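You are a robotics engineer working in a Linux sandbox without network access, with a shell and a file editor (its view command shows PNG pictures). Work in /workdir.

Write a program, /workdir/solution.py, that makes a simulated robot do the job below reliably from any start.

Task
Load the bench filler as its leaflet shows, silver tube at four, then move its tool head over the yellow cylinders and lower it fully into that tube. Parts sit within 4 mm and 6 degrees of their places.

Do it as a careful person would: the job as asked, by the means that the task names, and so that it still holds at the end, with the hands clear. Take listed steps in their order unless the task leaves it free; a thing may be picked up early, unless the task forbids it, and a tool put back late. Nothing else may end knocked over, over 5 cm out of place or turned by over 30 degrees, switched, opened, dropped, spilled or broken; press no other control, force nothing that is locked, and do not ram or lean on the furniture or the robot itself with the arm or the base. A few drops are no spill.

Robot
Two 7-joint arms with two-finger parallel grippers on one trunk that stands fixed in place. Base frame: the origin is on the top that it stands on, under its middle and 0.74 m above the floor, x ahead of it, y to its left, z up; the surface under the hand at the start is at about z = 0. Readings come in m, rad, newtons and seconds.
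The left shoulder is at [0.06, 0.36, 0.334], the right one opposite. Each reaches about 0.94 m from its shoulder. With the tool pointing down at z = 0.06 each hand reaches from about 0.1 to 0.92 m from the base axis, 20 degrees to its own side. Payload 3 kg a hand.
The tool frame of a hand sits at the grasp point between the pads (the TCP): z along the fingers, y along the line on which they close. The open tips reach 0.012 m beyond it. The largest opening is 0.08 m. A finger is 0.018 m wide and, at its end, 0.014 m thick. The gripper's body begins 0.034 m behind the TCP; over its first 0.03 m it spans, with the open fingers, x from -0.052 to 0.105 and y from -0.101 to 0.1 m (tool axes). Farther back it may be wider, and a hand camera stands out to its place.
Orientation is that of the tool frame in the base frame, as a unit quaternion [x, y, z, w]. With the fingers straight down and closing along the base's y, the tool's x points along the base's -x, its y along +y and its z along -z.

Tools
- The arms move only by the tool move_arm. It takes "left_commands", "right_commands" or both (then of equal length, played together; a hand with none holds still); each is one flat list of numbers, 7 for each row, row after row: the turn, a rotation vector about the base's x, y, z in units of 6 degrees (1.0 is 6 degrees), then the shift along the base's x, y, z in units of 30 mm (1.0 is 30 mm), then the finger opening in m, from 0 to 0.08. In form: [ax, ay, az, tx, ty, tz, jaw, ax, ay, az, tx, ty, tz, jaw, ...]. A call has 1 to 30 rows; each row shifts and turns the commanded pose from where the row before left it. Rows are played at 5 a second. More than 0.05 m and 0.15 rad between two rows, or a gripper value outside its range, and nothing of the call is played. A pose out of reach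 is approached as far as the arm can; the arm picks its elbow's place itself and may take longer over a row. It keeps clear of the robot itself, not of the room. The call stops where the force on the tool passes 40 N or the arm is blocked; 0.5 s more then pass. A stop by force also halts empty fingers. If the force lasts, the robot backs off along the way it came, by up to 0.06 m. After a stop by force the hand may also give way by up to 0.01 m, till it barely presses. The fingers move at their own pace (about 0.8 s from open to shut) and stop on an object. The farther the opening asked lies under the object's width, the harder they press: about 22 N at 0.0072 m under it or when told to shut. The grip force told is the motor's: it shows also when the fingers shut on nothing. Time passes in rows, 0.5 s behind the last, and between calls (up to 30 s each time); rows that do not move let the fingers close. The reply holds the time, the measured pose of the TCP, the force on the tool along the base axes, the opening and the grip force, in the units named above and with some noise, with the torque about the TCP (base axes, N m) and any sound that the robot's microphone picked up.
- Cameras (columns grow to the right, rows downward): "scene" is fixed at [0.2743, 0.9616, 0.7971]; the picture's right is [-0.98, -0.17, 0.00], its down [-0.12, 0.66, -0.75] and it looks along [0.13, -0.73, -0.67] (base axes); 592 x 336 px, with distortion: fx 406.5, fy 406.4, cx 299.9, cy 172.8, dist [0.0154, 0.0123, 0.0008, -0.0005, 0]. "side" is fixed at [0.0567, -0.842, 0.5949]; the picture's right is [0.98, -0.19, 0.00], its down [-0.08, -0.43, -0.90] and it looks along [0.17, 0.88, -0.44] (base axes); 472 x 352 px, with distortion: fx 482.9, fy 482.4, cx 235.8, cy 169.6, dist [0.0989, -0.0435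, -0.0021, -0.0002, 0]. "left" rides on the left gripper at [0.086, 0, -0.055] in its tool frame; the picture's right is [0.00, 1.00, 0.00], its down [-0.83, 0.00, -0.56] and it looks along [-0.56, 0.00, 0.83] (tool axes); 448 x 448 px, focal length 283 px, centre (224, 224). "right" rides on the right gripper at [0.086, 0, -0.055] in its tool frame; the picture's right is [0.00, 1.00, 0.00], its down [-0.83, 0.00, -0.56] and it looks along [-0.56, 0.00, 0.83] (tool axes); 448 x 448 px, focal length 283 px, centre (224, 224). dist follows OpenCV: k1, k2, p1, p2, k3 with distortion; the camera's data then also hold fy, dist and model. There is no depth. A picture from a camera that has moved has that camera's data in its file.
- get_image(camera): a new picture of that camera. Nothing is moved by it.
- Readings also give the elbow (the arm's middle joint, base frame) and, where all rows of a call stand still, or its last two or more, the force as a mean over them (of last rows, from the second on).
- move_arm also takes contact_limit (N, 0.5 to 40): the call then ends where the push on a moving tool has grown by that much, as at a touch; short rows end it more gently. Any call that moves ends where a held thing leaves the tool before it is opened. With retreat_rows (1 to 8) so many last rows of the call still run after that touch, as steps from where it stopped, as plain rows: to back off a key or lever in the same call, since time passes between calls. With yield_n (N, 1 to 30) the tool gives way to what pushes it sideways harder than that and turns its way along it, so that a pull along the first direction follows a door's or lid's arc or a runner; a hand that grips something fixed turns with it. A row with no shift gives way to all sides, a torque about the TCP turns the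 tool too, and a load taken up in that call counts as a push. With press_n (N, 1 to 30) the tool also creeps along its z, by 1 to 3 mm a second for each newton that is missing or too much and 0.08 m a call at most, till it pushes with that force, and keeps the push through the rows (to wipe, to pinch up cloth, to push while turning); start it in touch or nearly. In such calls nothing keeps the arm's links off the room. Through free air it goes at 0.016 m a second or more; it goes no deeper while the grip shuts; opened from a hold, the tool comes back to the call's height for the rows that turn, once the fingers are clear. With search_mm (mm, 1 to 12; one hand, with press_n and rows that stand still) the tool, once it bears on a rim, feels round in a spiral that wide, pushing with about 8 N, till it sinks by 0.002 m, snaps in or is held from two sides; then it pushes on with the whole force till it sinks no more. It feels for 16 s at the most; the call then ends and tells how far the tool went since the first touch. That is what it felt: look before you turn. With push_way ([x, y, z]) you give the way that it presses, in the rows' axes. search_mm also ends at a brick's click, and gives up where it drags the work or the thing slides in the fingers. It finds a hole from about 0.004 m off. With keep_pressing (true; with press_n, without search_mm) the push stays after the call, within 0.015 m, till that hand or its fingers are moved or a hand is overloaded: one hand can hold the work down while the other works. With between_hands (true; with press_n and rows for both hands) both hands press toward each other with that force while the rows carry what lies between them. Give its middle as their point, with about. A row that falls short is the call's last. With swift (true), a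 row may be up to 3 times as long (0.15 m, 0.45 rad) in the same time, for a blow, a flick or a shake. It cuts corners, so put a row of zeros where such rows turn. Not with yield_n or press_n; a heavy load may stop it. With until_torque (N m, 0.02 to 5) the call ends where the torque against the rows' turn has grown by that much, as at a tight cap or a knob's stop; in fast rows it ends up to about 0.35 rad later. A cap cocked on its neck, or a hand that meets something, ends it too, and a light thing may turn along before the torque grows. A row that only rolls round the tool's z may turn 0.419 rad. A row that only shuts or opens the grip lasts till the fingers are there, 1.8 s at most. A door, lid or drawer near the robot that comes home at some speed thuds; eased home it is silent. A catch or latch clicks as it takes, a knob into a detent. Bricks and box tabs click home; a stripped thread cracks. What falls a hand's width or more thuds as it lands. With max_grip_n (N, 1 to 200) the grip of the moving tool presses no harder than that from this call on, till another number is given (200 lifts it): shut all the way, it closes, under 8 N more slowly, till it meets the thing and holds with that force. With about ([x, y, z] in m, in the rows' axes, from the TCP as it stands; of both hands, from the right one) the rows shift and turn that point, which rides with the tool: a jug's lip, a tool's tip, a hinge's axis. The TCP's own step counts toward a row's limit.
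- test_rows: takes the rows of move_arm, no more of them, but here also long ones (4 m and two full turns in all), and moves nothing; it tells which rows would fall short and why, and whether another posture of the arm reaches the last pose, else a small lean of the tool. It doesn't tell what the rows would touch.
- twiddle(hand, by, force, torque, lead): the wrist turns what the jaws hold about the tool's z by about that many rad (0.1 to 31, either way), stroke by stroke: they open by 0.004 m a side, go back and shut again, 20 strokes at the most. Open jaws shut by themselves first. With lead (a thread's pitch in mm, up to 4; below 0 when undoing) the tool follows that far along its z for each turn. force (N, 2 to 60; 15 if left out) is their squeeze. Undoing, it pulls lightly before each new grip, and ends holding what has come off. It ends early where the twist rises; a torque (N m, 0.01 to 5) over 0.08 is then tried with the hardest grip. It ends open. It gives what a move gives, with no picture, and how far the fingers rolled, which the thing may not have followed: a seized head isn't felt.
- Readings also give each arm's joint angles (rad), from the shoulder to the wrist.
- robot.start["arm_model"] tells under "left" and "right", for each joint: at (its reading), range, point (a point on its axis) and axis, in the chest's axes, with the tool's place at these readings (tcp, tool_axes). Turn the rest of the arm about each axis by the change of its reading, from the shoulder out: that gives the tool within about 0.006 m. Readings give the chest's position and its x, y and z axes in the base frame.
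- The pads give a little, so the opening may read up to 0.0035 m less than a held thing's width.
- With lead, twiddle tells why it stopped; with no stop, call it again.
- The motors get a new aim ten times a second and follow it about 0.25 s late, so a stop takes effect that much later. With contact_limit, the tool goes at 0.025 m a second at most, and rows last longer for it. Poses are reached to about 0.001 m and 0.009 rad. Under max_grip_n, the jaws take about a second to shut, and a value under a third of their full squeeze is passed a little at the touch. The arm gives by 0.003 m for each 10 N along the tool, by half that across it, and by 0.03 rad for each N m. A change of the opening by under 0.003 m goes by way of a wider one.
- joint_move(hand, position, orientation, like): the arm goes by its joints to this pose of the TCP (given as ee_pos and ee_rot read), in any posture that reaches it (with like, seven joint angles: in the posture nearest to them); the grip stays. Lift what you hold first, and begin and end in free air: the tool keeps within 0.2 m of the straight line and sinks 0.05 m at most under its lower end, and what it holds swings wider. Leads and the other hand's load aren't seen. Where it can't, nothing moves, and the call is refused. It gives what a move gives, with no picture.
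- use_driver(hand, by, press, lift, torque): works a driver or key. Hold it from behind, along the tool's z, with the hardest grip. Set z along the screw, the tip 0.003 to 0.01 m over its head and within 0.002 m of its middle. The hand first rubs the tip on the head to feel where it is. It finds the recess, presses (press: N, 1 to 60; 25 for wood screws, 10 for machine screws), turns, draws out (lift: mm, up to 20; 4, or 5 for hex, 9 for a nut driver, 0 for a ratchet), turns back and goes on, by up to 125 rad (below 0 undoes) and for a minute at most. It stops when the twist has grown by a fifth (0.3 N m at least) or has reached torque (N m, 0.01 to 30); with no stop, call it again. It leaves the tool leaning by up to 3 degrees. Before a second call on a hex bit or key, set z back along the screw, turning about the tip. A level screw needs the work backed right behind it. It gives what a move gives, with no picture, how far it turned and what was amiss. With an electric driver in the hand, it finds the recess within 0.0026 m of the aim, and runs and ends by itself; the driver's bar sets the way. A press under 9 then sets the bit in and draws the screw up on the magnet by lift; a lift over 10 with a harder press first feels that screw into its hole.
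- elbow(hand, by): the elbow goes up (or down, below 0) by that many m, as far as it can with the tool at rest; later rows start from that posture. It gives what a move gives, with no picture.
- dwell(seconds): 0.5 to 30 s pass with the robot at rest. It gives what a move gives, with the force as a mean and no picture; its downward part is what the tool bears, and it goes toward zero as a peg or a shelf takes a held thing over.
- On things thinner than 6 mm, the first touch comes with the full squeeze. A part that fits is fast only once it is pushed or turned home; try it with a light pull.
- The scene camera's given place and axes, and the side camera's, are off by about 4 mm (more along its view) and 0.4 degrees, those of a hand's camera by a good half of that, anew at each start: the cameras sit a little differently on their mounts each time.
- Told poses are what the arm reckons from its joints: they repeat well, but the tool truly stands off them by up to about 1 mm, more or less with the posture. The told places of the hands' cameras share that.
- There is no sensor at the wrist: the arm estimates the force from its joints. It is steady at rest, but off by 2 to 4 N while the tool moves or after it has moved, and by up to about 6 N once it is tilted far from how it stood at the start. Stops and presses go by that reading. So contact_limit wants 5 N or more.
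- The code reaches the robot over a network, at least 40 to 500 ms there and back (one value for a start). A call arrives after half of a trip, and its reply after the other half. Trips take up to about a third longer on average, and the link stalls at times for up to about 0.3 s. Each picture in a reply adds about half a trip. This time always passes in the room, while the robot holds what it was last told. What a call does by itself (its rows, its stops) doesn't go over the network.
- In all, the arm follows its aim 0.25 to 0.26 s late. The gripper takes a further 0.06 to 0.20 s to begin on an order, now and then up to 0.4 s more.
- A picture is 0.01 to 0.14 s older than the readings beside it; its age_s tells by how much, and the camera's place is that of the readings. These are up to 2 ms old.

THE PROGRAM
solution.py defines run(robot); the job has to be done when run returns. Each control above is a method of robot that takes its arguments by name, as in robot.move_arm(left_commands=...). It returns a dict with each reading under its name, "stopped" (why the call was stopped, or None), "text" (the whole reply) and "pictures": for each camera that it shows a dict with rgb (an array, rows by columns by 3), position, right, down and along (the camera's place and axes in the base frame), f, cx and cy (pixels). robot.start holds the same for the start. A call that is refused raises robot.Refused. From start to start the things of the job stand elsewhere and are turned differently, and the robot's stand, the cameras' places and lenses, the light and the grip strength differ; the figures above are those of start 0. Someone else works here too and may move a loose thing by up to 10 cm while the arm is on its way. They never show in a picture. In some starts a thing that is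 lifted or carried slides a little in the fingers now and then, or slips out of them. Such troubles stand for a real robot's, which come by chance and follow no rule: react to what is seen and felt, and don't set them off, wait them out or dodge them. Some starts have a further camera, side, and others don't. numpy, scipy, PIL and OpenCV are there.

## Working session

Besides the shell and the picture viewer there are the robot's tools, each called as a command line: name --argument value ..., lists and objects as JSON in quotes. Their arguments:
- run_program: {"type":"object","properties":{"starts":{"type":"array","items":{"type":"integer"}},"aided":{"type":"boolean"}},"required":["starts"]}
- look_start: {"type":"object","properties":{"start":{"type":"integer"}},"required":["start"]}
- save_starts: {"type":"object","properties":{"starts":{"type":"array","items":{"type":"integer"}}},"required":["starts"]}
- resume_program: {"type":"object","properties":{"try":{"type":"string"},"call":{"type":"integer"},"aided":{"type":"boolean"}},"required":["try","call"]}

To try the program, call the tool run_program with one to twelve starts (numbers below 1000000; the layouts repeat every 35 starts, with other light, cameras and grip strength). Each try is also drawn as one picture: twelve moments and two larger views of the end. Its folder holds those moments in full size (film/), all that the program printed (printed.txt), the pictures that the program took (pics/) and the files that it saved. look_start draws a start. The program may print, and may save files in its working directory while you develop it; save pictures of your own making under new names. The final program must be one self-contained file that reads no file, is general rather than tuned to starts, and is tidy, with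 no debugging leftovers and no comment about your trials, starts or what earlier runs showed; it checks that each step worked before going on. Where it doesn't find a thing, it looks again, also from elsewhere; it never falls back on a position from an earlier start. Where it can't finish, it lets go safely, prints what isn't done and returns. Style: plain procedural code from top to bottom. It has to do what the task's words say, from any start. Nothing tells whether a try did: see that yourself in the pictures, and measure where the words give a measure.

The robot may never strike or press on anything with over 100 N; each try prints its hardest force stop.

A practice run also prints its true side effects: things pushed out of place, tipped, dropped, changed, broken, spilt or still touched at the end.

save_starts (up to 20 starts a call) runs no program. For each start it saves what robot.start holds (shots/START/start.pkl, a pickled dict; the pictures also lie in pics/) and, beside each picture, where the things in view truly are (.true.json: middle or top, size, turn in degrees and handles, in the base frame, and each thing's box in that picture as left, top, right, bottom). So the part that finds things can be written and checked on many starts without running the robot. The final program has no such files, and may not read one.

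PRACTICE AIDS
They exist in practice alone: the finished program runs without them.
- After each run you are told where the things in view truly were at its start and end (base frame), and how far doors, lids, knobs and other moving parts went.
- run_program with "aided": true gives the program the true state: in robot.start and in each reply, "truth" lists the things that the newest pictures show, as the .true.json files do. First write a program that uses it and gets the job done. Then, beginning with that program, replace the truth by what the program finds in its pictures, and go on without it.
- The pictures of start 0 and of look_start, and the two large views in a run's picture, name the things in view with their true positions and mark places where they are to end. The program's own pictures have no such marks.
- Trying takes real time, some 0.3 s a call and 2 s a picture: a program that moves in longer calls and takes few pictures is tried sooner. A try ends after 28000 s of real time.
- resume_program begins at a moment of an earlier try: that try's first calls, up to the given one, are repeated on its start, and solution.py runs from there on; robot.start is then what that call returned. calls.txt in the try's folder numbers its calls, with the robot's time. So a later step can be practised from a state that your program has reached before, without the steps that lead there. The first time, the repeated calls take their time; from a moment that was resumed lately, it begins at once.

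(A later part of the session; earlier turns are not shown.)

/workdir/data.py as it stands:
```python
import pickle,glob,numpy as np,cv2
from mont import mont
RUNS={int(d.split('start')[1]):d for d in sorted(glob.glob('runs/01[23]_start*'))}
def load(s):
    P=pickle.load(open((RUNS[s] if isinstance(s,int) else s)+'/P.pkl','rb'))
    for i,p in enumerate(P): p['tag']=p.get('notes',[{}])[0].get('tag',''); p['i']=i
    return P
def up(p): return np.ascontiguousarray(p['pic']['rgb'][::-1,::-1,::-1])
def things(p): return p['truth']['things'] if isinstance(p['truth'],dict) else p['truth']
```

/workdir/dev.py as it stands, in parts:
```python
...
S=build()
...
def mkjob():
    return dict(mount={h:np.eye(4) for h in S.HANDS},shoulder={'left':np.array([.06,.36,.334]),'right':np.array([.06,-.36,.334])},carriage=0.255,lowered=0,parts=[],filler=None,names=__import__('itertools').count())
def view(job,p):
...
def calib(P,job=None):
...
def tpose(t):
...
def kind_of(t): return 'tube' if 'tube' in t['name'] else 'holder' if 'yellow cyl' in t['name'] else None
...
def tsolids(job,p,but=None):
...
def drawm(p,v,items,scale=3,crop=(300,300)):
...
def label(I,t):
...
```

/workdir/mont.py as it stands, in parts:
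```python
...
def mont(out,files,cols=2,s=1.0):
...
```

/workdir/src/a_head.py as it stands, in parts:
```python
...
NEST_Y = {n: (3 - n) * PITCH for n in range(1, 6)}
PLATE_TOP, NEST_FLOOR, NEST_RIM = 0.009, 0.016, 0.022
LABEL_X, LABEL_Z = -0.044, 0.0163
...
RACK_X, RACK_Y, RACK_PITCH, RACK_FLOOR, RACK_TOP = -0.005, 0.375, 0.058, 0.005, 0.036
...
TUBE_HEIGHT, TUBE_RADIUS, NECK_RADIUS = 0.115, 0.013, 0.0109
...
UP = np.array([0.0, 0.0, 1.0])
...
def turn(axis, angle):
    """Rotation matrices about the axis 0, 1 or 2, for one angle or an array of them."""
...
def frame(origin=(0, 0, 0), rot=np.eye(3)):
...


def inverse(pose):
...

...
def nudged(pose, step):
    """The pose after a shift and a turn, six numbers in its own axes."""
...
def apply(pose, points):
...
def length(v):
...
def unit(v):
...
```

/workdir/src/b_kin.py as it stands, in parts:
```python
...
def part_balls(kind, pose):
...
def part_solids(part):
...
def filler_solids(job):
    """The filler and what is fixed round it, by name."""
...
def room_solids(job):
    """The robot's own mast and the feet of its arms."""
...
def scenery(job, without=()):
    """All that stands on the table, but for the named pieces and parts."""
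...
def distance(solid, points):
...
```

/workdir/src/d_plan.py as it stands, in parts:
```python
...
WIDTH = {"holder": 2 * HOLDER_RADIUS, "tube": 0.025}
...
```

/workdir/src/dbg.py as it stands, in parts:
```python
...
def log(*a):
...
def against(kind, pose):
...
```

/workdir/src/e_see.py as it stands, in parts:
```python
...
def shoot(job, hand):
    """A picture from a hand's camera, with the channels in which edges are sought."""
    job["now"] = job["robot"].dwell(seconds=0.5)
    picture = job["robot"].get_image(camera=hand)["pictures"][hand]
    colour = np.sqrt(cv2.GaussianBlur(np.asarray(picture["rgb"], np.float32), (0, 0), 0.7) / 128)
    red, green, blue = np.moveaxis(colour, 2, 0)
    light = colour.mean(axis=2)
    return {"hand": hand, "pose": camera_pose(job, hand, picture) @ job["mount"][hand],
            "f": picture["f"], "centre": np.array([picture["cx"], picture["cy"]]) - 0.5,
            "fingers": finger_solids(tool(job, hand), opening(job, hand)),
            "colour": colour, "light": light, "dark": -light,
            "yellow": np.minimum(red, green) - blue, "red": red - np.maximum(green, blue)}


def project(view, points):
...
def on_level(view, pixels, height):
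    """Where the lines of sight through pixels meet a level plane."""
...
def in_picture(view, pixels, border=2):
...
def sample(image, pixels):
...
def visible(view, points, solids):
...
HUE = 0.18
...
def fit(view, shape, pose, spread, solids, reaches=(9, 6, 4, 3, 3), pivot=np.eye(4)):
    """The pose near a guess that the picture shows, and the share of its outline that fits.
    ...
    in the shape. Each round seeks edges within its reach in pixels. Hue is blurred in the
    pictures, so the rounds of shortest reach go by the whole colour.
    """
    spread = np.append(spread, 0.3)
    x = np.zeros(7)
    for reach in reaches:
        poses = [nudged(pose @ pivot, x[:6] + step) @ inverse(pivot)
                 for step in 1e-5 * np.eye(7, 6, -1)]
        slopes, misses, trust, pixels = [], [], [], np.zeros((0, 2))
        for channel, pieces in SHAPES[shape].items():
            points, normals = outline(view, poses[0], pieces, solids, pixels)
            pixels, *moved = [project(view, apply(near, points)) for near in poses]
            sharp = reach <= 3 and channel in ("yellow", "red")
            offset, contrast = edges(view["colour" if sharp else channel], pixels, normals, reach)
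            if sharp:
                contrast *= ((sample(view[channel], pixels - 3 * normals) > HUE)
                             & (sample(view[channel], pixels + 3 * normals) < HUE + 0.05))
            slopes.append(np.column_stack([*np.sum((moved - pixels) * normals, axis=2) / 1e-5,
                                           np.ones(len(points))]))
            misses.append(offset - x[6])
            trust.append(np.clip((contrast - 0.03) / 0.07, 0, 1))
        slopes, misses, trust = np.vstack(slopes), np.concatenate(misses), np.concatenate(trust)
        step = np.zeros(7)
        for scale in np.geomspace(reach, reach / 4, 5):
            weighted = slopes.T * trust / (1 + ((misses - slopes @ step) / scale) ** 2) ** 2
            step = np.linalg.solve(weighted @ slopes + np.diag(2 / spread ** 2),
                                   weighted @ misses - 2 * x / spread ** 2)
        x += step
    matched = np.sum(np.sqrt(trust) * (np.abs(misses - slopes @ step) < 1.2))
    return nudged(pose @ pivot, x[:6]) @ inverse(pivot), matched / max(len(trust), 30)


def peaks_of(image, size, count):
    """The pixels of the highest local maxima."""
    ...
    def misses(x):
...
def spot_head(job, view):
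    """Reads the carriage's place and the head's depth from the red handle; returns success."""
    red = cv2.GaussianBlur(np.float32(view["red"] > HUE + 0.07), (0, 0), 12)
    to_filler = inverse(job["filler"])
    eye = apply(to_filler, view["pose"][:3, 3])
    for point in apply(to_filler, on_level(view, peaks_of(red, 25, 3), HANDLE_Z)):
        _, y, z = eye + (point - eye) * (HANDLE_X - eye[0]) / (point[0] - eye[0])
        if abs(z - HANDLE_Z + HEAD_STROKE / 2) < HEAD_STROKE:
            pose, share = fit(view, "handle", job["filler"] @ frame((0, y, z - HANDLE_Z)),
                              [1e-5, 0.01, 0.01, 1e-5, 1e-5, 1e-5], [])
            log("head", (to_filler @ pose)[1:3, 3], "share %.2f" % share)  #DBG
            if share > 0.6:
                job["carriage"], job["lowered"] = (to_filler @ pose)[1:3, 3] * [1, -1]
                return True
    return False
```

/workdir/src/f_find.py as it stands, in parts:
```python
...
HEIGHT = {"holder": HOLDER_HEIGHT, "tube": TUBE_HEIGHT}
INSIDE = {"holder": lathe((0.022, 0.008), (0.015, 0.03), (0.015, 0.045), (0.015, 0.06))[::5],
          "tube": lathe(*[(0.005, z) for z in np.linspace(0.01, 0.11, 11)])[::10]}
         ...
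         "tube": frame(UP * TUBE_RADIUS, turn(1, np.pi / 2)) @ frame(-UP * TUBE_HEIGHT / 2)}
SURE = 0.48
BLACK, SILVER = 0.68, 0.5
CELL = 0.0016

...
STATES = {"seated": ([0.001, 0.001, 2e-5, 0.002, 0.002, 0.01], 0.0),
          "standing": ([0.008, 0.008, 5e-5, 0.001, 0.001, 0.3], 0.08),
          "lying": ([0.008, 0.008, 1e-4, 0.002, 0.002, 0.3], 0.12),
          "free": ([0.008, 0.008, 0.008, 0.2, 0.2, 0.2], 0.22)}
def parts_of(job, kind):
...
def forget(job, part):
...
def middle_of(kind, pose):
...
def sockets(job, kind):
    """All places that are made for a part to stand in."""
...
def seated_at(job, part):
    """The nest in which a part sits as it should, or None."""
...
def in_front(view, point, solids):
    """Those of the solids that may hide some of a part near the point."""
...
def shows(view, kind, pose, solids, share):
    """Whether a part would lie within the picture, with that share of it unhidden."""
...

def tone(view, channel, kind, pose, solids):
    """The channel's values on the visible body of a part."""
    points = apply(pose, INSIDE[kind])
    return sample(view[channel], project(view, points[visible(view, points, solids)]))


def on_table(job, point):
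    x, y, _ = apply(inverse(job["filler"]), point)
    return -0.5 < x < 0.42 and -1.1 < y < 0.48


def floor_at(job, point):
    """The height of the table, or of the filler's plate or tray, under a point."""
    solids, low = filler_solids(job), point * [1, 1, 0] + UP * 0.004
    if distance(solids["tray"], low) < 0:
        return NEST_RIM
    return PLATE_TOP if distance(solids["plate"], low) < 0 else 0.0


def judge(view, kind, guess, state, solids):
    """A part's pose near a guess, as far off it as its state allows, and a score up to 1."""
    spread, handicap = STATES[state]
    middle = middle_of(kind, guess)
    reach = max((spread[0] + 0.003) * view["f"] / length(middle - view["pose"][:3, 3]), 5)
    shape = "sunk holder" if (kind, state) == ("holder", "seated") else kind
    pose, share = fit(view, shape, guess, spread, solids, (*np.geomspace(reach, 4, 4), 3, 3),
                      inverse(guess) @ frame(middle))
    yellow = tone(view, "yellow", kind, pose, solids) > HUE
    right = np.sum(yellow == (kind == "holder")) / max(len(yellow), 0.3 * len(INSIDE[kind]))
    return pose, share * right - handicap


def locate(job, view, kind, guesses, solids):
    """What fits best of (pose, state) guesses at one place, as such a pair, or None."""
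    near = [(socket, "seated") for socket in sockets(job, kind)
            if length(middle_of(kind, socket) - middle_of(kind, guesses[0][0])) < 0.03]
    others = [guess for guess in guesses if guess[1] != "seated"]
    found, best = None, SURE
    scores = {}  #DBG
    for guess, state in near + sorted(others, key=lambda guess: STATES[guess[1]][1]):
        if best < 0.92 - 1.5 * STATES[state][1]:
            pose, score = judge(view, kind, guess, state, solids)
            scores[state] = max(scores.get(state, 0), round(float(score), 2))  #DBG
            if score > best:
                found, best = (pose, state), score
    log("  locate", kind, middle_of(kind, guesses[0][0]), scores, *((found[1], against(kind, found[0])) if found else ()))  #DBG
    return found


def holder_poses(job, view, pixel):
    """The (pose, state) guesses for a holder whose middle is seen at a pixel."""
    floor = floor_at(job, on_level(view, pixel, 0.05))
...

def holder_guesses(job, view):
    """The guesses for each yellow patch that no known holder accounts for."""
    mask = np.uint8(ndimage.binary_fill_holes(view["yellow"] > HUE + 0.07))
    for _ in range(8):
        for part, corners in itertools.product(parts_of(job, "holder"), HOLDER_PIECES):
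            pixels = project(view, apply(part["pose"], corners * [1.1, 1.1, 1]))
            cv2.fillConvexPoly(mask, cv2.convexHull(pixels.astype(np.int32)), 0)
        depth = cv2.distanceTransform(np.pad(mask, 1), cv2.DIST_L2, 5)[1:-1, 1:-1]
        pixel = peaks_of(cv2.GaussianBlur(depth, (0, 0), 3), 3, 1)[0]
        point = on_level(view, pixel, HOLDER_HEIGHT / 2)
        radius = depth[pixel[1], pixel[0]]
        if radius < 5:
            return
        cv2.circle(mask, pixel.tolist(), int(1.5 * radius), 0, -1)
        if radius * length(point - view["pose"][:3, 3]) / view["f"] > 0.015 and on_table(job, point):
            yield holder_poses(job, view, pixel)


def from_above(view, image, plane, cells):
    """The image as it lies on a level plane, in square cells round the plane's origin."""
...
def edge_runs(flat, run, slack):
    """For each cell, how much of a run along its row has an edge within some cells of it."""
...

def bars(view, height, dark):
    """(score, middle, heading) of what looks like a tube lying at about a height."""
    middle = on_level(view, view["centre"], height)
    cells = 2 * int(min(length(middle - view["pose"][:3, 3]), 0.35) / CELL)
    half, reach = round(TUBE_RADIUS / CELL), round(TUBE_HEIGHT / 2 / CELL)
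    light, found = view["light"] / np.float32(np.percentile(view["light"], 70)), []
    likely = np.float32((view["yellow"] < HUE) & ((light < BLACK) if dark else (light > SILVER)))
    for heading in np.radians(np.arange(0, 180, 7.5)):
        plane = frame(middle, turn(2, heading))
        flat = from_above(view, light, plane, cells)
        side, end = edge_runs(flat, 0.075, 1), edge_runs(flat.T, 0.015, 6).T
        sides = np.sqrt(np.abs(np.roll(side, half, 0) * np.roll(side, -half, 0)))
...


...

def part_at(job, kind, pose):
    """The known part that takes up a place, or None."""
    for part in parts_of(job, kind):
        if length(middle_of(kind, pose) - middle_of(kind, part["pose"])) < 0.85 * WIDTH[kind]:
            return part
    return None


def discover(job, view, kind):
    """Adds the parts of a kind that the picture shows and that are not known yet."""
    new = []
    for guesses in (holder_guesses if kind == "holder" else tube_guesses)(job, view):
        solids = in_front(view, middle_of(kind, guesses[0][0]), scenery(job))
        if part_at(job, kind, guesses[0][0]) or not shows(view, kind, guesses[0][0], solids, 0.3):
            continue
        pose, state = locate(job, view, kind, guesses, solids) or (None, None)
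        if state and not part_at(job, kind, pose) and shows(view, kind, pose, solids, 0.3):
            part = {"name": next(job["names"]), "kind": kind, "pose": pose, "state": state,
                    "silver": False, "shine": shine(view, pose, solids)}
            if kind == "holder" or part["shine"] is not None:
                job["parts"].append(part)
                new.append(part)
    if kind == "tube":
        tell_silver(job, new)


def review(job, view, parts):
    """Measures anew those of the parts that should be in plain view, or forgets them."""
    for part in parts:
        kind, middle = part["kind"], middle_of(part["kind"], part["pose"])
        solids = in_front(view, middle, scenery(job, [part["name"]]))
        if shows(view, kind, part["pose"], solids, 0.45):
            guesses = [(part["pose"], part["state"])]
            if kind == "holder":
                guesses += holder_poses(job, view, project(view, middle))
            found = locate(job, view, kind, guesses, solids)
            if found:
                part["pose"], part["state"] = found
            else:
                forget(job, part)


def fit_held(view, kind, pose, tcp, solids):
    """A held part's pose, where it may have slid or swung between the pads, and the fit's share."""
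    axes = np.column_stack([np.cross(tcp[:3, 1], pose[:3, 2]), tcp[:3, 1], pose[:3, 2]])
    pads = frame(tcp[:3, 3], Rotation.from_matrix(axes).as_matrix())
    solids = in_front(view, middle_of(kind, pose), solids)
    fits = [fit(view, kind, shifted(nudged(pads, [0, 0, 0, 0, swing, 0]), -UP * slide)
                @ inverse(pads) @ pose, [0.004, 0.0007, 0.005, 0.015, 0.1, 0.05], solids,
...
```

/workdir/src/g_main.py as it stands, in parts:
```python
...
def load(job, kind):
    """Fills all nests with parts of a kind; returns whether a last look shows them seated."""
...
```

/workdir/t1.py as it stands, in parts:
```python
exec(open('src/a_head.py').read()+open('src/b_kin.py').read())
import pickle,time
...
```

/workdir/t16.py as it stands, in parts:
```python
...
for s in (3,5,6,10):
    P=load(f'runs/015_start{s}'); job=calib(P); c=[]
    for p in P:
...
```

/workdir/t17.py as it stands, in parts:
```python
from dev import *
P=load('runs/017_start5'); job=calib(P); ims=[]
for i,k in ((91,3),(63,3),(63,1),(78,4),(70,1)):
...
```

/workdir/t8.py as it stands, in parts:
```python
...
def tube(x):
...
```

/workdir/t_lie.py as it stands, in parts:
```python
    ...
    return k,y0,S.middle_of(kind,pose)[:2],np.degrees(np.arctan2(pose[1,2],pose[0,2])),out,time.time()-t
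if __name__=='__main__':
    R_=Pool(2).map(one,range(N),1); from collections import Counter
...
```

```bash
cd /workdir && python - <<'E'
s=open('src/f_find.py').read()
def sub(a,b,new):
    global s
    i=s.index(a); j=s.index(b,i) if b else len(s); s=s[:i]+new+s[j:]
sub('def tone','def on_table','''def flank(view, pose, solids):
    """The brightness along the visible side of a tube, against that of its surroundings."""
    side = unit(apply(inverse(pose), view["pose"][:3, 3]) * [1, 1, 0]) * TUBE_RADIUS
    points = apply(pose, [turn(2, (-0.6, 0, 0.6)) @ side + UP * z for z in np.linspace(0.01, 0.085, 12)])
    points = points[visible(view, points[:, 1], solids)]
    return np.median(sample(view["light"], project(view, points)), axis=1) / view["white"]


''')
sub('def floor_at','def holder_guesses','''def floor_at(job, point):
    """The height of the table under a point, or of the rack, tray or plate that stands there."""
    solids, low = filler_solids(job), point * [1, 1, 0] + UP * 0.004
    return next((top for name, top in FLOORS.items() if distance(solids[name], low) < 0), 0.0)


def over_floor(job, view, pixel, height):
    """The first point on a line of sight that is no more than a height over the floor there."""
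    for floor in FLOORS.values():
        point = on_level(view, pixel, floor + height)
        if floor_at(job, point) >= floor:
            return point
    return on_level(view, pixel, height)


def can_rest(kind, pose, solids):
    """Whether a part would neither float nor be sunk into something."""
    body = part_balls(kind, pose)
    gap = np.min([body[:, 2]] + [distance(solid, body[:, :3]) for solid in solids] - body[:, 3])
    return -0.014 < gap < 0.008


def judge(view, kind, guess, state, solids):
    """A part's pose near a guess, as far off it as its state allows, and a score up to 1."""
    spread, handicap = STATES[state]
    middle = middle_of(kind, guess)
    reach = max((spread[0] + 0.003) * view["f"] / length(middle - view["pose"][:3, 3]), 5)
    shape = "sunk holder" if (kind, state) == ("holder", "seated") else kind
    pose, share = fit(view, shape, guess, spread, solids, (*np.geomspace(reach, 4, 4), 3, 3),
                      inverse(guess) @ frame(middle))
    inside = apply(pose, INSIDE[kind])
    yellow = sample(view["yellow"], project(view, inside[visible(view, inside, solids)])) > HUE
    share *= np.sum(yellow == (kind == "holder")) / max(len(yellow), 0.3 * len(inside))
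    if kind == "tube":
        light = flank(view, pose, solids)
        share *= len(light) > 2 and np.mean(np.abs(light - np.median(light)) < 0.2)
    return pose, share - handicap - 0.3 * (state != "seated" and not can_rest(kind, pose, solids))


def locate(job, view, kind, guesses, solids):
    """The part that fits best of (pose, state) guesses at one place, or None."""
    near = [(socket, "seated") for socket in sockets(job, kind)
            if length(middle_of(kind, socket) - middle_of(kind, guesses[0][0])) < 0.03]
    others = [guess for guess in guesses if guess[1] != "seated"]
    found, best = None, SURE
    scores = {}  #DBG
    for guess, state in near + sorted(others, key=lambda guess: STATES[guess[1]][1]):
        if best < 0.96 - 1.5 * STATES[state][1]:
            pose, score = judge(view, kind, guess, state, solids)
            scores[state] = max(scores.get(state, 0), round(float(score), 2))  #DBG
            if score > best:
                found, best = {"kind": kind, "pose": pose, "state": state, "score": score}, score
    log("  locate", kind, middle_of(kind, guesses[0][0]), scores, *((found["state"], against(kind, found["pose"])) if found else ()))  #DBG
    return found


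def laid(kind, middle, heading, lean):
    """The pose of a part whose axis leans from the upright toward a heading."""
    return frame(middle, turn(2, heading) @ turn(1, lean)) @ frame(-UP * HEIGHT[kind] / 2)


def holder_poses(job, view, pixel):
    """The (pose, state) guesses for a holder whose middle is seen at a pixel."""
    return [(laid("holder", over_floor(job, view, pixel, height), heading, lean), state)
            for state, lean, height, headings in (("standing", 0, 0.035, (0, 30, 60)),
                                                  ("lying", 1.66, 0.025, range(0, 360, 30)),
                                                  ("free", 0.15, 0.035, range(0, 360, 90)),
                                                  ("free", 1.57, 0.025, range(0, 360, 30)),
                                                  ("free", 0.7, 0.035, range(0, 360, 45)))
            for heading in np.radians(headings)]


''')
sub('def bars','def part_at','''def bars(view, height, likely):
    """(score, middle, heading) of tube-sized bars at about a height, among the likely pixels."""
    middle, found = on_level(view, view["centre"], height), []
    cells = 2 * int(min(length(middle - view["pose"][:3, 3]), 0.35) / CELL)
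    half, reach = round(TUBE_RADIUS / CELL), round(TUBE_HEIGHT / 2 / CELL)
    for heading in np.radians(np.arange(0, 180, 7.5)):
        plane = frame(middle, turn(2, heading))
        flat = from_above(view, view["light"], plane, cells)
        side, end = edge_runs(flat, 0.075, 1), edge_runs(flat.T, 0.015, 6).T
        sides = np.sqrt(np.abs(np.roll(side, half, 0) * np.roll(side, -half, 0)))
        beyond = np.roll(sides, 2 * reach, 1) + np.roll(sides, -2 * reach, 1)
        score = ((sides - beyond / 4) * (1 + np.roll(end, reach, 1) + np.roll(end, -reach, 1)) / 3
                 * cv2.blur(from_above(view, likely, plane, cells), (2 * reach - 3, half + 3)))
        found += [(score[row, column], apply(plane, [column, row, 0] * np.array(CELL))
                   - plane[:3, :2].sum(axis=1) * cells / 2 * CELL, heading)
                  for column, row in peaks_of(score, reach, 4)]
    return found


def tube_poses(job, view, middle, heading):
    """The (pose, state) guesses for a tube that is seen as a bar, with either end as its mouth."""
    low = over_floor(job, view, project(view, middle), TUBE_RADIUS)
    guesses = [(laid("tube", low, heading, lean), "lying") for lean in (np.pi / 2, -np.pi / 2)]
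    for slope, sign in itertools.product((0, -0.6, 0.6, -1.4, 1.4), (1, -1)):
        x, y, z = sign * unit(turn(2, heading)[:, 0] + slope * unit(middle - view["pose"][:3, 3]))
        guesses.append((laid("tube", middle, np.arctan2(y, x), np.arccos(z)), "free"))
    return guesses


def missing_shades(job):
    """The least and the most brightness that a tube may have which is not known yet."""
    silver = [tube["silver"] for tube in parts_of(job, "tube")]
    return 0.6 if silver.count(False) >= len(NEST_Y) - 1 else 0, 0.76 if any(silver) else np.inf


def tube_guesses(job, view):
    """The guesses for each socket and, while a tube is missing, for each bar and each dark mouth."""
    for socket in sockets(job, "tube"):
        yield [(socket, "seated")]
    if len(parts_of(job, "tube")) >= len(NEST_Y):
        return
    least, most = np.multiply(missing_shades(job), view["white"]) - 0.1
    likely = np.float32((view["yellow"] < HUE) & (view["light"] > least) & (view["light"] < most))
    found = [bar for height in (0.015, 0.05, 0.09) if height < view["pose"][2, 3] - 0.08
             for bar in bars(view, height, likely) if bar[0] > 0.3 and on_table(job, bar[1])]
    solids, tried = scenery(job), []
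    for _, middle, heading in sorted(found, key=lambda bar: -bar[0]):
        pixel = project(view, middle)
        if (len(tried) < 8 and all(length(on_level(view, pixel, p[2]) - p) > 0.02 for p in tried)
                and visible(view, middle[None], solids)[0]):
            tried.append(middle)
            yield tube_poses(job, view, middle, heading)
    blur = 0.006 * view["f"] / max(view["pose"][2, 3] - TUBE_HEIGHT, 0.1)
    spots = cv2.GaussianBlur(view["dark"], (0, 0), blur)
    for pixel in peaks_of(spots - cv2.dilate(spots, np.pad(np.zeros((int(5 * blur),) * 2), 1,
                                                           constant_values=1)), int(4 * blur), 20):
        foot = over_floor(job, view, pixel, TUBE_HEIGHT) - UP * TUBE_HEIGHT
        if on_table(job, foot):
            yield [(frame(foot), "standing"), (frame(foot), "free")]


def admit_tubes(job, new):
    """Keeps those of newly found tubes that can be the missing ones, and marks the silver one."""
    job["parts"] = [part for part in job["parts"] if not any(part is tube for tube in new)]
    known, (least, most) = parts_of(job, "tube"), missing_shades(job)
    new = sorted([tube for tube in new if least < tube["shine"] < most],
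                 key=lambda tube: -tube["score"])[:len(NEST_Y) - len(known)]
    if new and not any(tube["silver"] for tube in known):
        brightest = max(new, key=lambda tube: tube["shine"])
        complete = len(known) + len(new) == len(NEST_Y)
        brightest["silver"] = bool(brightest["shine"] > (0.6 if complete else 0.76))
        if complete and not brightest["silver"]:
            new.pop()
    job["parts"] += new
    log("  shine", [(round(float(t["shine"]), 2), t["silver"]) for t in new]) if new else None  #DBG


''')
sub('def discover','def fit_held','''def discover(job, view, kind):
    """Adds the parts of a kind that the picture shows and that are not known yet."""
    def is_new(pose):
        sight = unit(view["pose"][:3, 3] - middle_of(kind, pose))
        return (not part_at(job, kind, pose) and shows(view, kind, pose, solids, 0.3)
                and (kind == "holder" or abs(sight @ pose[:3, 2]) < 0.955))

    new = []
    for guesses in (holder_guesses if kind == "holder" else tube_guesses)(job, view):
        solids = in_front(view, middle_of(kind, guesses[0][0]), scenery(job))
        guesses = [guess for guess in guesses if is_new(guess[0])]
        part = guesses and locate(job, view, kind, guesses, solids)
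        if part and is_new(part["pose"]) and all(
                length(middle_of(kind, part["pose"]) - place) > 0.005 for place in job["disproved"]):
            part.update(name=next(job["names"]), silver=False)
            if kind == "tube":
                part["shine"] = np.median(flank(view, part["pose"], solids))
            job["parts"].append(part)
            new.append(part)
    if kind == "tube":
        admit_tubes(job, new)


def review(job, view, parts):
    """Measures anew those of the parts that should be in plain view, or forgets them."""
    for part in parts:
        kind, pose, state = part["kind"], part["pose"], part["state"]
        solids = in_front(view, middle_of(kind, pose), scenery(job, [part["name"]]))
        if not shows(view, kind, pose, solids, 0.45):
            continue
        if state == "seated" and seated_at(job, part):
            log("  check", kind, seated_at(job, part), "%.2f" % judge(view, kind, pose, state, solids)[1])  #DBG
            if judge(view, kind, pose, state, solids)[1] > STILL_THERE:
                continue
        guesses = [(pose, state), (pose, "free")]
        if kind == "holder":
            guesses += holder_poses(job, view, project(view, middle_of(kind, pose)))
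        elif state != "seated":
            guesses += [(pose @ END_FOR_END, way) for way in {state, "free"}]
        found = locate(job, view, kind, guesses, solids)
        if found:
            part.update(found)
        else:
            forget(job, part)


''')
s=s.replace('SURE = 0.48\nBLACK, SILVER = 0.68, 0.5\n','''END_FOR_END = frame(UP * TUBE_HEIGHT, turn(0, np.pi))
FLOORS = {"rack": RACK_TOP, "tray": NEST_RIM, "plate": PLATE_TOP}
SURE, STILL_THERE = 0.48, 0.35
''')
s=s.replace('''        found += [(score[row, column], apply(plane, [column, row, 0] * np.array(CELL))
                   - plane[:3, :2].sum(axis=1) * cells / 2 * CELL, heading)
                  for column, row in peaks_of(score, reach, 4)]''','''        found += [(score[cell[1], cell[0]], apply(plane, [*(cell - cells / 2) * CELL, 0]), heading)
                  for cell in peaks_of(score, reach, 4)]''')
open('src/f_find.py','w').write(s)
s=open('src/e_see.py').read()
s=s.replace('"colour": colour, "light": light, "dark": -light,','"colour": colour, "light": light, "dark": -light, "white": np.percentile(light, 70),')
open('src/e_see.py','w').write(s)
s=open('src/a_head.py').read()
s=s.replace('NEST_RIM = 0.009,','NEST_RIM = 0.006,')
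open('src/a_head.py','w').write(s)
s=open('dev.py').read()
s=s.replace("parts=[],filler=None,","parts=[],filler=None,disproved=[],")
open('dev.py','w').write(s)
E
cat > t18.py <<'E'
from dev import *
from multiprocessing import Pool
def tp(t):
    if t['tilt']<1: return tpose(t)
    return None
def one(a):
    d,i=a; P=load(d); job=calib(P); p=P[i]; out=[]
    v=view(job,p); sol=list(S.filler_solids(job).values())+S.room_solids(job)
    for t in things(p):
        if 'carriage' in t['name']: job['carriage']=t['centre'][1]-job['filler'][1,3]
        if kind_of(t)=='holder' and t['tilt']<5: job['parts'].append(dict(name=next(job['names']),kind='holder',pose=tpose(t),silver=False))
    T=[t for t in things(p) if kind_of(t)=='tube']
    S.admit_tubes=lambda job,new:None; S.NEST_Y_=S.NEST_Y
    t0=time.time(); S.discover(job,v,'tube'); dt=time.time()-t0; F=S.parts_of(job,'tube')
    for t in T:
        if S.in_picture(v,S.project(v,np.array(t['centre'])),50) and t['centre'][2]>0 and S.visible(v,np.array([t['centre']])+[0,0,.01],sol)[0] and abs(t['centre'][2]-.063)>.002 and abs(t['centre'][2]-.086)>.002:
            f=[f for f in F if S.length(S.middle_of('tube',f['pose'])-t['centre'])<0.03]
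            key=f"{d[5:]} {t['name'][6]}{t['centre']}t{t['tilt']}".replace(', ',',')
            if f: f=f[0]; out.append((key,f"{f['state'][0]}{100*f['score']:.0f}/{1000*S.length(S.middle_of('tube',f['pose'])-t['centre']):.0f}"+(f"/{np.degrees(np.arctan2(f['pose'][1,2],f['pose'][0,2])):.0f}" if t['tilt']>5 else '')+f"/{100*f['shine']:.0f}"))
            else: out.append((key,f'MISS{i}'))
    for f in F:
        if all(S.length(S.middle_of('tube',f['pose'])-t['centre'])>0.03 for t in T): out.append((d[5:]+' phantom',f"p{i}{f['state'][0]}{100*f['score']:.0f}/{100*f['shine']:.0f}{S.middle_of('tube',f['pose']).round(2)}"))
    out.append(('time',f'{dt:.0f}'))
    return out
if __name__=='__main__':
  J=[(d,p['i']) for d in [f'runs/015_start{s}' for s in(3,5,6,10)]+['runs/017_start5'] for p in load(d) if p['tag']=='search' or 79<=p['i']<92]; D={}
  for o in Pool(2).imap(one,J):
    for k,x in o: D.setdefault(k,[]).append(x)
  for k in D: print(k,' '.join(D[k]))
E
OMP_NUM_THREADS=1 python t18.py
```

```text
multiprocessing.pool.RemoteTraceback: 
"""
Traceback (most recent call last):
  File "/workdir/t18.py", line 14, in one
    t0=time.time(); S.discover(job,v,'tube'); dt=time.time()-t0; F=S.parts_of(job,'tube')
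                    ~~~~~~~~~~^^^^^^^^^^^^^^
  File "src/f_find.py", line 304, in discover
    for guesses in (holder_guesses if kind == "holder" else tube_guesses)(job, view):
                   ~~~~~~~~~~~~~~~~~~~~~~~~~~~~~~~~~~~~~~~~~~~~~~~~~~~~~~^^^^^^^^^^^
  File "src/f_find.py", line 265, in tube_guesses
    for pixel in peaks_of(spots - cv2.dilate(spots, np.pad(np.zeros((int(5 * blur),) * 2), 1,
                                  ~~~~~~~~~~^^^^^^^^^^^^^^^^^^^^^^^^^^^^^^^^^^^^^^^^^^^^^^^^^
cv2.error: OpenCV(4.12.0) /io/opencv/modules/imgproc/src/morph.simd.hpp:649: error: (-215:Assertion failed) _kernel.type() == CV_8U in function 'MorphFilter'

"""

The above exception was the direct cause of the following exception:

Traceback (most recent call last):
  File "/workdir/t18.py", line 27, in <module>
    for o in Pool(2).imap(one,J):
             ~~~~~~~~~~~~^^^^^^^
cv2.error: OpenCV(4.12.0) /io/opencv/modules/imgproc/src/morph.simd.hpp:649: error: (-215:Assertion failed) _kernel.type() == CV_8U in function 'MorphFilter'
```

```bash
cd /workdir && python - <<'E'
s=open('src/f_find.py').read()
i=s.index('    blur = 0.006 * view'); j=s.index('        foot = over_floor')
s=s[:i]+'''    for pixel in mouths(view):
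'''+s[j:]
s=s.replace('def tube_poses(','''def mouths(view):
    """The pixels of dark spots that have the size of a standing tube's mouth."""
    radius = NECK_RADIUS * view["f"] / max(view["pose"][2, 3] - TUBE_HEIGHT, 0.1)
    dark, far = cv2.GaussianBlur(view["dark"], (0, 0), radius / 3), int(1.5 * radius)
    ring = cv2.circle(np.zeros((2 * far + 1,) * 2, np.uint8), (far, far), far, 1)
    return peaks_of(dark - cv2.dilate(dark, ring), 2 * far, 20)


def tube_poses(''')
open('src/f_find.py','w').write(s)
E
OMP_NUM_THREADS=1 timeout 570 python t18.py
```

```text
015_start3 s[0.25,0.425,0.058]t0 s81/1/80 s64/1/86 s81/1/81 MISS32
015_start3 b[0.209,0.325,0.013]t90 l81/1/130/61 l86/1/130/68 l72/8/-49/60 l85/1/130/52
time 2 3 2 2 2 2 2 2 2 2 2 3 2 3 3 2 2 2 2 2 2 2 3 2 3 2 2 2 2 2 2 2 2 2 2 3 2 2 2 2 2 2 3 2 2 2 3 3 3 2 3 2 2 2 2 2 3 2
015_start3 b[0.354,0.628,0.058]t0 MISS28 MISS32 s81/1/54 s64/1/53
015_start3 phantom p28l58/50[0.37 0.6  0.02] p29l55/62[0.32 0.14 0.03] p30f58/60[0.31 0.17 0.05] p30l49/56[0.39 0.6  0.02] p33f59/106[0.51 0.33 0.05] p33f58/104[0.52 0.22 0.05] p33f57/94[0.45 0.25 0.05] p34f50/71[0.54 0.05 0.09] p34f59/101[0.51 0.31 0.06] p34f51/101[0.5 0.3 0.1] p34f61/102[0.51 0.21 0.04] p35l51/63[0.31 0.17 0.03] p35l61/89[0.35 0.1  0.03] p37f52/68[0.42 0.59 0.09]
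015_start3 b[0.163,0.113,0.013]t90 l88/1/-174/57 l87/1/-174/51 l86/1/-174/53 l87/1/-174/54
015_start5 b[0.397,0.184,0.072]t30 MISS29 f63/26/-69/47 MISS36
015_start5 phantom p29l61/63[ 0.43 -0.07  0.01] p29l59/71[0.31 0.31 0.03] p29f58/61[0.31 0.26 0.05] p30l51/59[0.73 0.52 0.01] p31l57/80[0.36 0.   0.03] p32l58/67[0.32 0.26 0.03] p32l59/66[ 0.4  -0.02  0.01] p32l56/58[0.32 0.07 0.03] p35f58/88[0.52 0.26 0.06] p36l74/101[ 0.3  -0.05  0.01] p36f62/63[ 0.52 -0.01  0.09] p36f57/90[0.51 0.24 0.09] p36f66/97[0.51 0.14 0.05] p36l83/91[0.41 0.1  0.02] p37f59/82[0.3  0.2  0.05] p37f58/86[ 0.34 -0.01  0.05] p37f69/59[ 0.4  -0.01  0.09] p37l54/81[0.31 0.03 0.03] p38f52/95[0.39 0.12 0.09] p38l67/61[0.31 0.07 0.03] p38f51/65[0.3  0.2  0.05] p39s74/72[0.42 0.57 0.06] p39l49/52[0.31 0.34 0.03] p39f60/84[0.39 0.57 0.09]
015_start5 b[0.237,0.458,0.013]t90 l78/1/-92/56 l78/3/90/76 l85/1/-92/59 l85/0/-92/55
015_start5 b[0.388,0.568,0.049]t90 l73/0/180/70 l80/2/-180/55 l80/2/-180/54 MISS39
015_start5 b[0.499,0.253,0.013]t90 MISS34 l85/2/86/48 l87/3/86/50
015_start6 b[0.19,0.358,0.013]t90 l63/10/90/58 l85/2/-89/50 l79/1/92/62 l88/1/-89/57
015_start6 b[0.251,0.149,0.058]t0 s92/1/55 MISS31 MISS34 s89/1/48 s91/1/53
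015_start6 s[0.25,0.234,0.058]t0 f63/11/81 s77/1/82 s88/1/81 s64/1/79 MISS40
015_start6 phantom p30f55/120[0.34 0.39 0.09] p30l61/97[0.38 0.41 0.01] p30l54/66[0.31 0.17 0.03] p31l49/64[0.31 0.22 0.03] p31f50/103[0.52 0.14 0.09] p32f60/73[0.42 0.42 0.1 ] p32f52/55[0.34 0.07 0.05] p33l62/98[ 0.36 -0.1   0.03] p33f49/72[ 0.31 -0.05  0.05] p34l61/59[ 0.32 -0.03  0.03] p34l52/64[0.31 0.22 0.03] p36l84/121[0.36 0.38 0.02] p36f68/110[0.36 0.32 0.09] p37f73/121[0.38 0.38 0.06] p37f58/101[0.51 0.11 0.05] p38f60/99[0.5  0.1  0.06] p39f59/72[0.3  0.12 0.05] p39f61/89[ 0.34 -0.11  0.05] p39f60/96[0.3  0.07 0.05] p39f67/63[ 0.4  -0.11  0.09] p40f53/78[0.3  0.22 0.05] p40l63/89[0.27 0.26 0.01] p40f70/66[0.3  0.14 0.05] p40f50/75[0.41 0.06 0.09] p40f60/62[0.3  0.03 0.05] p41f51/51[0.31 0.24 0.05]
015_start6 b[0.272,-0.1,0.013]t90 l81/0/-80/52 l80/1/99/51 l87/1/-80/50 l85/1/-81/49 MISS39 MISS40
015_start6 b[0.176,-0.009,0.013]t90 l86/1/-143/62 l87/1/-143/49 l86/2/-143/51 l84/1/-143/51 l87/0/-143/52
015_start10 b[0.283,0.177,0.013]t90 l83/0/77/50 l82/1/76/54 l83/0/76/49 l85/1/77/48 l79/0/76/53
015_start10 phantom p28l62/61[0.31 0.18 0.04] p29f51/104[0.33 0.49 0.02] p30l53/64[0.31 0.16 0.03] p31l55/61[0.31 0.18 0.04] p32f55/57[0.43 0.03 0.09] p33f49/109[0.33 0.49 0.05] p33f50/65[0.31 0.22 0.05] p33f53/113[0.23 0.5  0.05] p33s54/67[0.34 0.59 0.06] p35f52/68[ 0.54 -0.01  0.09] p35l50/65[0.31 0.2  0.04] p36f58/89[0.34 0.05 0.05] p36l57/66[0.31 0.12 0.03] p36f49/65[0.28 0.13 0.09] p37l57/57[0.31 0.25 0.03] p37f53/59[0.27 0.2  0.09]
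015_start10 b[0.25,0.475,0.058]t0 f69/14/49 s81/2/54 MISS33 s88/1/62
015_start10 b[0.356,0.526,0.019]t90 MISS29 l86/2/-91/60 l76/14/89/50
015_start10 s[0.216,0.493,0.013]t90 l76/1/109/85 l73/2/110/122 MISS33 f61/8/-70/118
015_start10 b[0.119,0.259,0.013]t90 l86/2/-143/54 l88/2/-143/53
017_start5 b[0.417,0.178,0.019]t90 l79/0/-87/44 MISS80 MISS81 MISS82 l79/1/-87/58 l81/1/-87/44 l70/8/-88/62
017_start5 phantom p79l50/63[0.32 0.32 0.03] p80l49/55[0.32 0.25 0.03] p80l71/76[0.73 0.58 0.01] p81l59/52[0.31 0.07 0.04] p81f51/60[0.31 0.31 0.04] p81f64/89[0.42 0.15 0.05] p82f58/82[0.42 0.52 0.09] p83l63/83[0.36 0.   0.03] p84l54/52[0.32 0.07 0.03] p84f50/52[0.31 0.13 0.05] p85l57/55[0.32 0.05 0.03] p86l58/54[0.32 0.33 0.03] p87f76/119[0.4  0.48 0.09] p88l78/95[0.41 0.06 0.02] p88l66/90[0.41 0.32 0.02] p88f60/65[ 0.53 -0.02  0.09] p89f51/76[ 0.33 -0.01  0.05] p89f62/58[0.3  0.19 0.05] p90l48/72[0.31 0.32 0.04] p90l54/53[0.31 0.07 0.04] p90f55/59[0.27 0.27 0.09] p90f50/52[0.3  0.12 0.05] p91l51/55[0.31 0.35 0.04] p91f52/114[0.31 0.58 0.09]
```

```bash
cd /workdir && python - <<'E'
s=open('src/f_find.py').read()
def sub(a,b,new):
    global s
    i=s.index(a); j=s.index(b,i) if b else len(s); s=s[:i]+new+s[j:]
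def rep(a,b):
    global s
    assert s.count(a)==1,a; s=s.replace(a,b)
rep('''    points = apply(pose, [turn(2, (-0.6, 0, 0.6)) @ side + UP * z for z in np.linspace(0.01, 0.085, 12)])
''','''    points = apply(pose, [turn(2, (-0.6, 0, 0.6)) @ side + UP * z
                          for z in np.linspace(0.008, 0.105, 14)])
''')
sub('def can_rest','def judge','''def can_rest(kind, pose, solids):
    """Whether a part would be borne on both sides of its middle, and not be sunk into anything."""
    body = part_balls(kind, pose)
    gap = np.min([body[:, 2]] + [distance(s, body[:, :3]) for s in solids], axis=0) - body[:, 3]
    props = (body[gap < 0.008, :2] - middle_of(kind, pose)[:2]) @ unit(pose[:2, 2])
    return gap.min() > -0.014 and np.any(props > -0.015) and np.any(props < 0.015)


''')
rep('np.mean(np.abs(light - np.median(light)) < 0.2)','np.mean(np.abs(light - np.median(light)) < 0.2) ** 2')
rep('''    guesses = [(laid("tube", low, heading, lean), "lying") for lean in (np.pi / 2, -np.pi / 2)]
    for slope, sign in itertools.product((0, -0.6, 0.6, -1.4, 1.4), (1, -1)):
        x, y, z = sign * unit(turn(2, heading)[:, 0] + slope * unit(middle - view["pose"][:3, 3]))
        guesses.append((laid("tube", middle, np.arctan2(y, x), np.arccos(z)), "free"))
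''','''    along, sight = turn(2, heading)[:, 0], unit(middle - view["pose"][:3, 3])
    guesses = [(laid("tube", low + along * slide, heading, lean), "lying")
               for slide in (0, -0.012, 0.012) for lean in (np.pi / 2, -np.pi / 2)]
    for slope, sign, slide in itertools.product((0, -0.6, 0.6, -1.4, 1.4), (1, -1), (-0.008, 0.008)):
        x, y, z = sign * unit(along + slope * sight)
        guesses.append((laid("tube", middle + along * slide, np.arctan2(y, x), np.arccos(z)), "free"))
''')
sub('def missing_shades','def part_at','''def doubtful(part):
    return part["kind"] == "tube" and part["state"] != "seated" and part["score"] < CERTAIN


def sure_parts(job, kind):
    return [part for part in parts_of(job, kind) if not doubtful(part)]


def missing_shades(job):
    """The least and the most brightness that a missing tube may have."""
    silver = [tube["silver"] for tube in sure_parts(job, "tube")]
    return (DULLEST_SILVER if silver.count(False) >= len(NEST_Y) - 1 else 0,
            BRIGHTEST_BLACK if any(silver) else np.inf)


def tube_guesses(job, view):
    """The guesses for each socket and, while a tube is missing, for each dark mouth and each bar."""
    for socket in sockets(job, "tube"):
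        yield [(socket, "seated")]
    if len(sure_parts(job, "tube")) >= len(NEST_Y):
        return
    for pixel in mouths(view):
        foot = over_floor(job, view, pixel, TUBE_HEIGHT) - UP * TUBE_HEIGHT
        if on_table(job, foot):
            yield [(frame(foot), "standing"), (frame(foot), "free")]
    least, most = np.multiply(missing_shades(job), view["white"]) - 0.08
    likely = np.float32((view["yellow"] < HUE) & (view["light"] > least) & (view["light"] < most))
    found = [bar for height in (0.015, 0.05, 0.09) if height < view["pose"][2, 3] - 0.08
             for bar in bars(view, height, likely) if bar[0] > 0.3 and on_table(job, bar[1])]
    solids, tried = scenery({**job, "parts": []}, FLOORS), []
    for _, middle, heading in sorted(found, key=lambda bar: -bar[0]):
        pixel = project(view, middle)
        if (len(tried) < 10 and all(length(on_level(view, pixel, p[2]) - p) > 0.02 for p in tried)
                and visible(view, middle[None], solids)[0]):
            tried.append(middle)
            yield tube_poses(job, view, middle, heading)


def admit_tubes(job, found):
    """Fills up the sure tubes with the likeliest of the rest, and marks the silver one."""
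    least, most = missing_shades(job)
    known, found = sure_parts(job, "tube"), found + list(filter(doubtful, job["parts"]))
    job["parts"], new = parts_of(job, "holder") + known, []
    for tube in sorted(found, key=lambda tube: (doubtful(tube), -tube["score"])):
        if (least < tube["shine"] < most and len(known + new) < len(NEST_Y)
                and not part_at(job, "tube", tube["pose"])):
            job["parts"].append(tube)
            new.append(tube)
    if new and most == np.inf:
        brightest = max(new, key=lambda tube: (not doubtful(tube), tube["shine"]))
        limit = DULLEST_SILVER if len(known + new) == len(NEST_Y) else BRIGHTEST_BLACK
        for tube in new:
            tube["silver"] = bool(tube is brightest and tube["shine"] > limit)
    log("  shine", [(round(float(t["shine"]), 2), round(float(t["score"]), 2), t["silver"]) for t in new]) if new else None  #DBG


''')
sub('def part_at','def review','''def part_at(job, kind, pose):
    """The known part that takes up a place, or None."""
    for part in parts_of(job, kind):
        if distance(part_solids(part)[0], middle_of(kind, pose)) < 0.35 * WIDTH[kind]:
            return part
    return None


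def discover(job, view, kind):
    """Adds the parts of a kind that the picture shows and that are not known yet."""
    def is_new(pose):
        sight = unit(view["pose"][:3, 3] - middle_of(kind, pose))
        return (not part_at(sure, kind, pose) and shows(view, kind, pose, solids, 0.3)
                and (kind == "holder" or abs(sight @ pose[:3, 2]) < 0.955))

    tubes = []
    for guesses in (holder_guesses if kind == "holder" else tube_guesses)(job, view):
        sure = {**job, "parts": sure_parts(job, "holder") + sure_parts(job, "tube")}
        solids = in_front(view, middle_of(kind, guesses[0][0]), scenery(sure))
        guesses = [guess for guess in guesses if is_new(guess[0])]
        part = guesses and locate(job, view, kind, guesses, solids)
        if part and is_new(part["pose"]) and all(
                length(middle_of(kind, part["pose"]) - place) > 0.005 for place in job["disproved"]):
            part.update(name=next(job["names"]), silver=False)
            if kind == "holder":
                job["parts"].append(part)
            else:
                tubes.append({**part, "shine": np.median(flank(view, part["pose"], solids))})
    if kind == "tube":
        admit_tubes(job, tubes)


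''')
rep('''    """The guesses for each socket and, while a tube is missing, for each dark mouth and each bar."""''','''    """The guesses for each socket, for each dark mouth and for the best bars."""''')
rep('''    if len(sure_parts(job, "tube")) >= len(NEST_Y):
        return
''','')
rep('SURE, STILL_THERE = 0.48, 0.35\n','STILL_THERE, SURE, CERTAIN = 0.35, 0.48, 0.7\nDULLEST_SILVER, BRIGHTEST_BLACK = 0.62, 0.77\n')
open('src/f_find.py','w').write(s)
s=open('src/e_see.py').read()
rep('slopes, misses, trust, pixels = [], [], [], np.zeros((0, 2))','slopes, misses, trust, ways, pixels = [], [], [], [], np.zeros((0, 2))')
rep('''            misses.append(offset - x[6])
''','''            misses.append(offset - x[6])
            ways.append(normals)
''')
rep('''    matched = np.sum(np.sqrt(trust) * (np.abs(misses - slopes @ step) < 1.2))
    return nudged(pose @ pivot, x[:6]) @ inverse(pivot), matched / max(len(trust), 30)
''','''    matched = np.sqrt(trust) * (np.abs(misses - slopes @ step) < 1.2)
    rarity = np.sum(np.vstack(ways) @ np.vstack(ways).T > 0.95, axis=1) ** -0.5
    return (nudged(pose @ pivot, x[:6]) @ inverse(pivot),
            min(matched.sum() / max(len(trust), 30), matched @ rarity / max(rarity.sum(), 1)))
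''')
open('src/e_see.py','w').write(s)
s=open('t18.py').read()
rep("S.admit_tubes=lambda job,new:None; S.NEST_Y_=S.NEST_Y","""def adm(job,found):
        for t in sorted(found,key=lambda t:(S.doubtful(t),-t['score'])):
            if not S.part_at(job,'tube',t['pose']): job['parts'].append(t)
    S.admit_tubes=adm""")
open('t18.py','w').write(s)
E
OMP_NUM_THREADS=1 timeout 570 python t18.py
```

```text
015_start3 s[0.25,0.425,0.058]t0 s81/1/80 s63/1/87 s81/1/80 MISS32
015_start3 b[0.209,0.325,0.013]t90 l80/1/130/61 l86/1/130/66 l63/8/-49/58 l81/1/130/52
time 4 6 4 4 3 3 3 4 4 3 3 5 4 4 4 4 4 3 4 4 4 4 5 4 5 4 4 3 4 5 4 4 4 3 4 6 4 4 3 4 4 3 4 4 4 4 6 5 5 5 6 3 4 5 4 4 5 5
015_start3 b[0.354,0.628,0.058]t0 f73/12/51 MISS32 s81/1/54 s64/1/53
015_start3 phantom p28f55/65[0.41 0.62 0.1 ] p29l57/96[0.36 0.1  0.03] p30l52/61[0.31 0.16 0.03] p31f51/61[0.43 0.07 0.1 ] p33f57/104[0.52 0.21 0.05] p33l52/94[0.45 0.23 0.02] p33f51/106[0.51 0.33 0.05] p34f49/101[0.51 0.2  0.05] p37f49/68[0.41 0.59 0.09]
015_start3 b[0.163,0.113,0.013]t90 l88/1/-174/57 l87/1/-174/50 l86/1/-174/53 l85/1/-174/53
015_start5 b[0.397,0.184,0.072]t30 MISS29 f58/26/-69/47 f58/26/-33/52
015_start5 phantom p29l64/63[ 0.44 -0.07  0.01] p29f52/64[0.31 0.26 0.05] p31l58/79[0.36 0.   0.03] p32l75/47[0.45 0.19 0.02] p32f60/66[0.38 0.01 0.09] p36l80/91[0.41 0.1  0.02] p36f57/101[ 0.3  -0.05  0.02] p36f51/96[0.51 0.14 0.05] p37l64/82[0.31 0.18 0.04] p38l60/72[0.32 0.33 0.04] p38l58/48[0.43 0.19 0.02] p39s74/72[0.42 0.57 0.06]
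015_start5 b[0.237,0.458,0.013]t90 l78/1/-92/54 l79/2/-92/80 l85/1/-92/59 l84/0/-92/56
015_start5 b[0.388,0.568,0.049]t90 l71/0/180/67 l75/2/-180/56 l78/2/-180/54 MISS39
015_start5 b[0.499,0.253,0.013]t90 MISS34 l85/2/86/49 l86/3/86/50
015_start6 b[0.19,0.358,0.013]t90 l58/10/90/55 l85/2/-89/50 l85/1/-89/66 l88/1/-89/55
015_start6 b[0.251,0.149,0.058]t0 s92/1/55 MISS31 MISS34 s88/1/48 s91/1/53
015_start6 s[0.25,0.234,0.058]t0 s71/1/82 s76/1/82 s87/1/81 s64/1/79 s78/1/87
015_start6 b[0.272,-0.1,0.013]t90 l80/0/-80/51 l80/1/99/51 l87/1/-80/50 l84/1/-81/49 MISS39 MISS40
015_start6 phantom p32f57/73[0.42 0.42 0.1 ] p33l58/97[ 0.36 -0.1   0.03] p36l84/121[0.36 0.38 0.02] p37l63/121[0.37 0.38 0.02] p37f56/102[0.39 0.32 0.09] p37f55/121[0.37 0.38 0.09] p39l56/69[ 0.31 -0.04  0.03] p39f52/73[0.3  0.15 0.05] p40l53/64[0.31 0.1  0.03]
015_start6 b[0.176,-0.009,0.013]t90 l85/1/-143/61 l85/1/-143/49 l84/2/-143/52 l79/1/-143/51 l84/0/-143/51
015_start10 b[0.283,0.177,0.013]t90 l79/0/77/50 l81/1/76/54 l83/0/76/49 l85/1/77/48 l80/7/76/53
015_start10 b[0.25,0.475,0.058]t0 s85/1/49 s79/2/54 MISS33 s88/1/61
015_start10 b[0.356,0.526,0.019]t90 MISS29 l85/2/-91/59 l84/1/-91/50
015_start10 s[0.216,0.493,0.013]t90 MISS29 f61/7/108/122 MISS33 f60/6/-70/114
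015_start10 phantom p30l64/97[0.36 0.05 0.03] p32f48/57[0.43 0.03 0.09] p35f48/68[ 0.54 -0.    0.09] p38l49/103[0.33 0.49 0.02]
015_start10 b[0.119,0.259,0.013]t90 l84/2/-143/54 l88/2/-143/53
017_start5 b[0.417,0.178,0.019]t90 l58/0/-87/44 MISS80 MISS81 l65/2/-87/48 l72/1/-87/57 MISS84 l58/8/-88/61
017_start5 phantom p80l59/76[0.73 0.57 0.01] p81l76/96[0.45 0.14 0.02] p82f55/81[0.41 0.52 0.09] p83l59/81[0.36 0.   0.04] p84f59/44[0.41 0.16 0.05] p87f61/119[0.39 0.48 0.09] p88l74/94[0.41 0.06 0.02] p88f63/90[0.42 0.29 0.1 ] p88f50/66[ 0.53 -0.03  0.09] p91f52/114[0.31 0.58 0.09]
```

```bash
cd /workdir && cat > t17.py <<'E'
from dev import *
ims=[]
def show(d,i,c,heads,lean=np.pi/2,st='lying'):
    P=load('runs/'+d); job=calib(P); p=P[i]; v=view(job,p)
    for t in things(p):
        if 'carriage' in t['name']: job['carriage']=t['centre'][1]-job['filler'][1,3]
    sol=tsolids(job,p)
    for h in heads:
        pose,sc=S.judge(v,'tube',S.laid('tube',c,np.radians(h),lean),st,sol); ims.append(label(drawm(p,v,[('tube',pose,sol)],2.5,(330,330)),f'{d[4:]} {i} {h} {sc:.2f}'))
def where(d,c):
    P=load('runs/'+d); job=calib(P); return [p['i'] for p in P if p['tag']=='search' and S.in_picture(v:=view(job,p),S.project(v,np.array(c)),50)]
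c=[.216,.493,.013]
for i in where('015_start10',c)[:4]: show('015_start10',i,c,[109])
c=[0.209,0.325,0.013]; show('015_start3',where('015_start3',c)[2],c,[130])
c=[0.272,-0.1,0.013]; show('015_start6',where('015_start6',c)[1],c,[-80,99])
c=[0.397,0.184,0.072]
for i in (29,32,36): show('015_start5',i,c,[0],np.radians(30),'free')
show('015_start6',36,[.36,.38,.019],[0]); show('015_start5',36,[.41,.1,.019],[90])
mont('v/a.png',ims,4,1)
E
python t17.py
```

```text
(no output)
```

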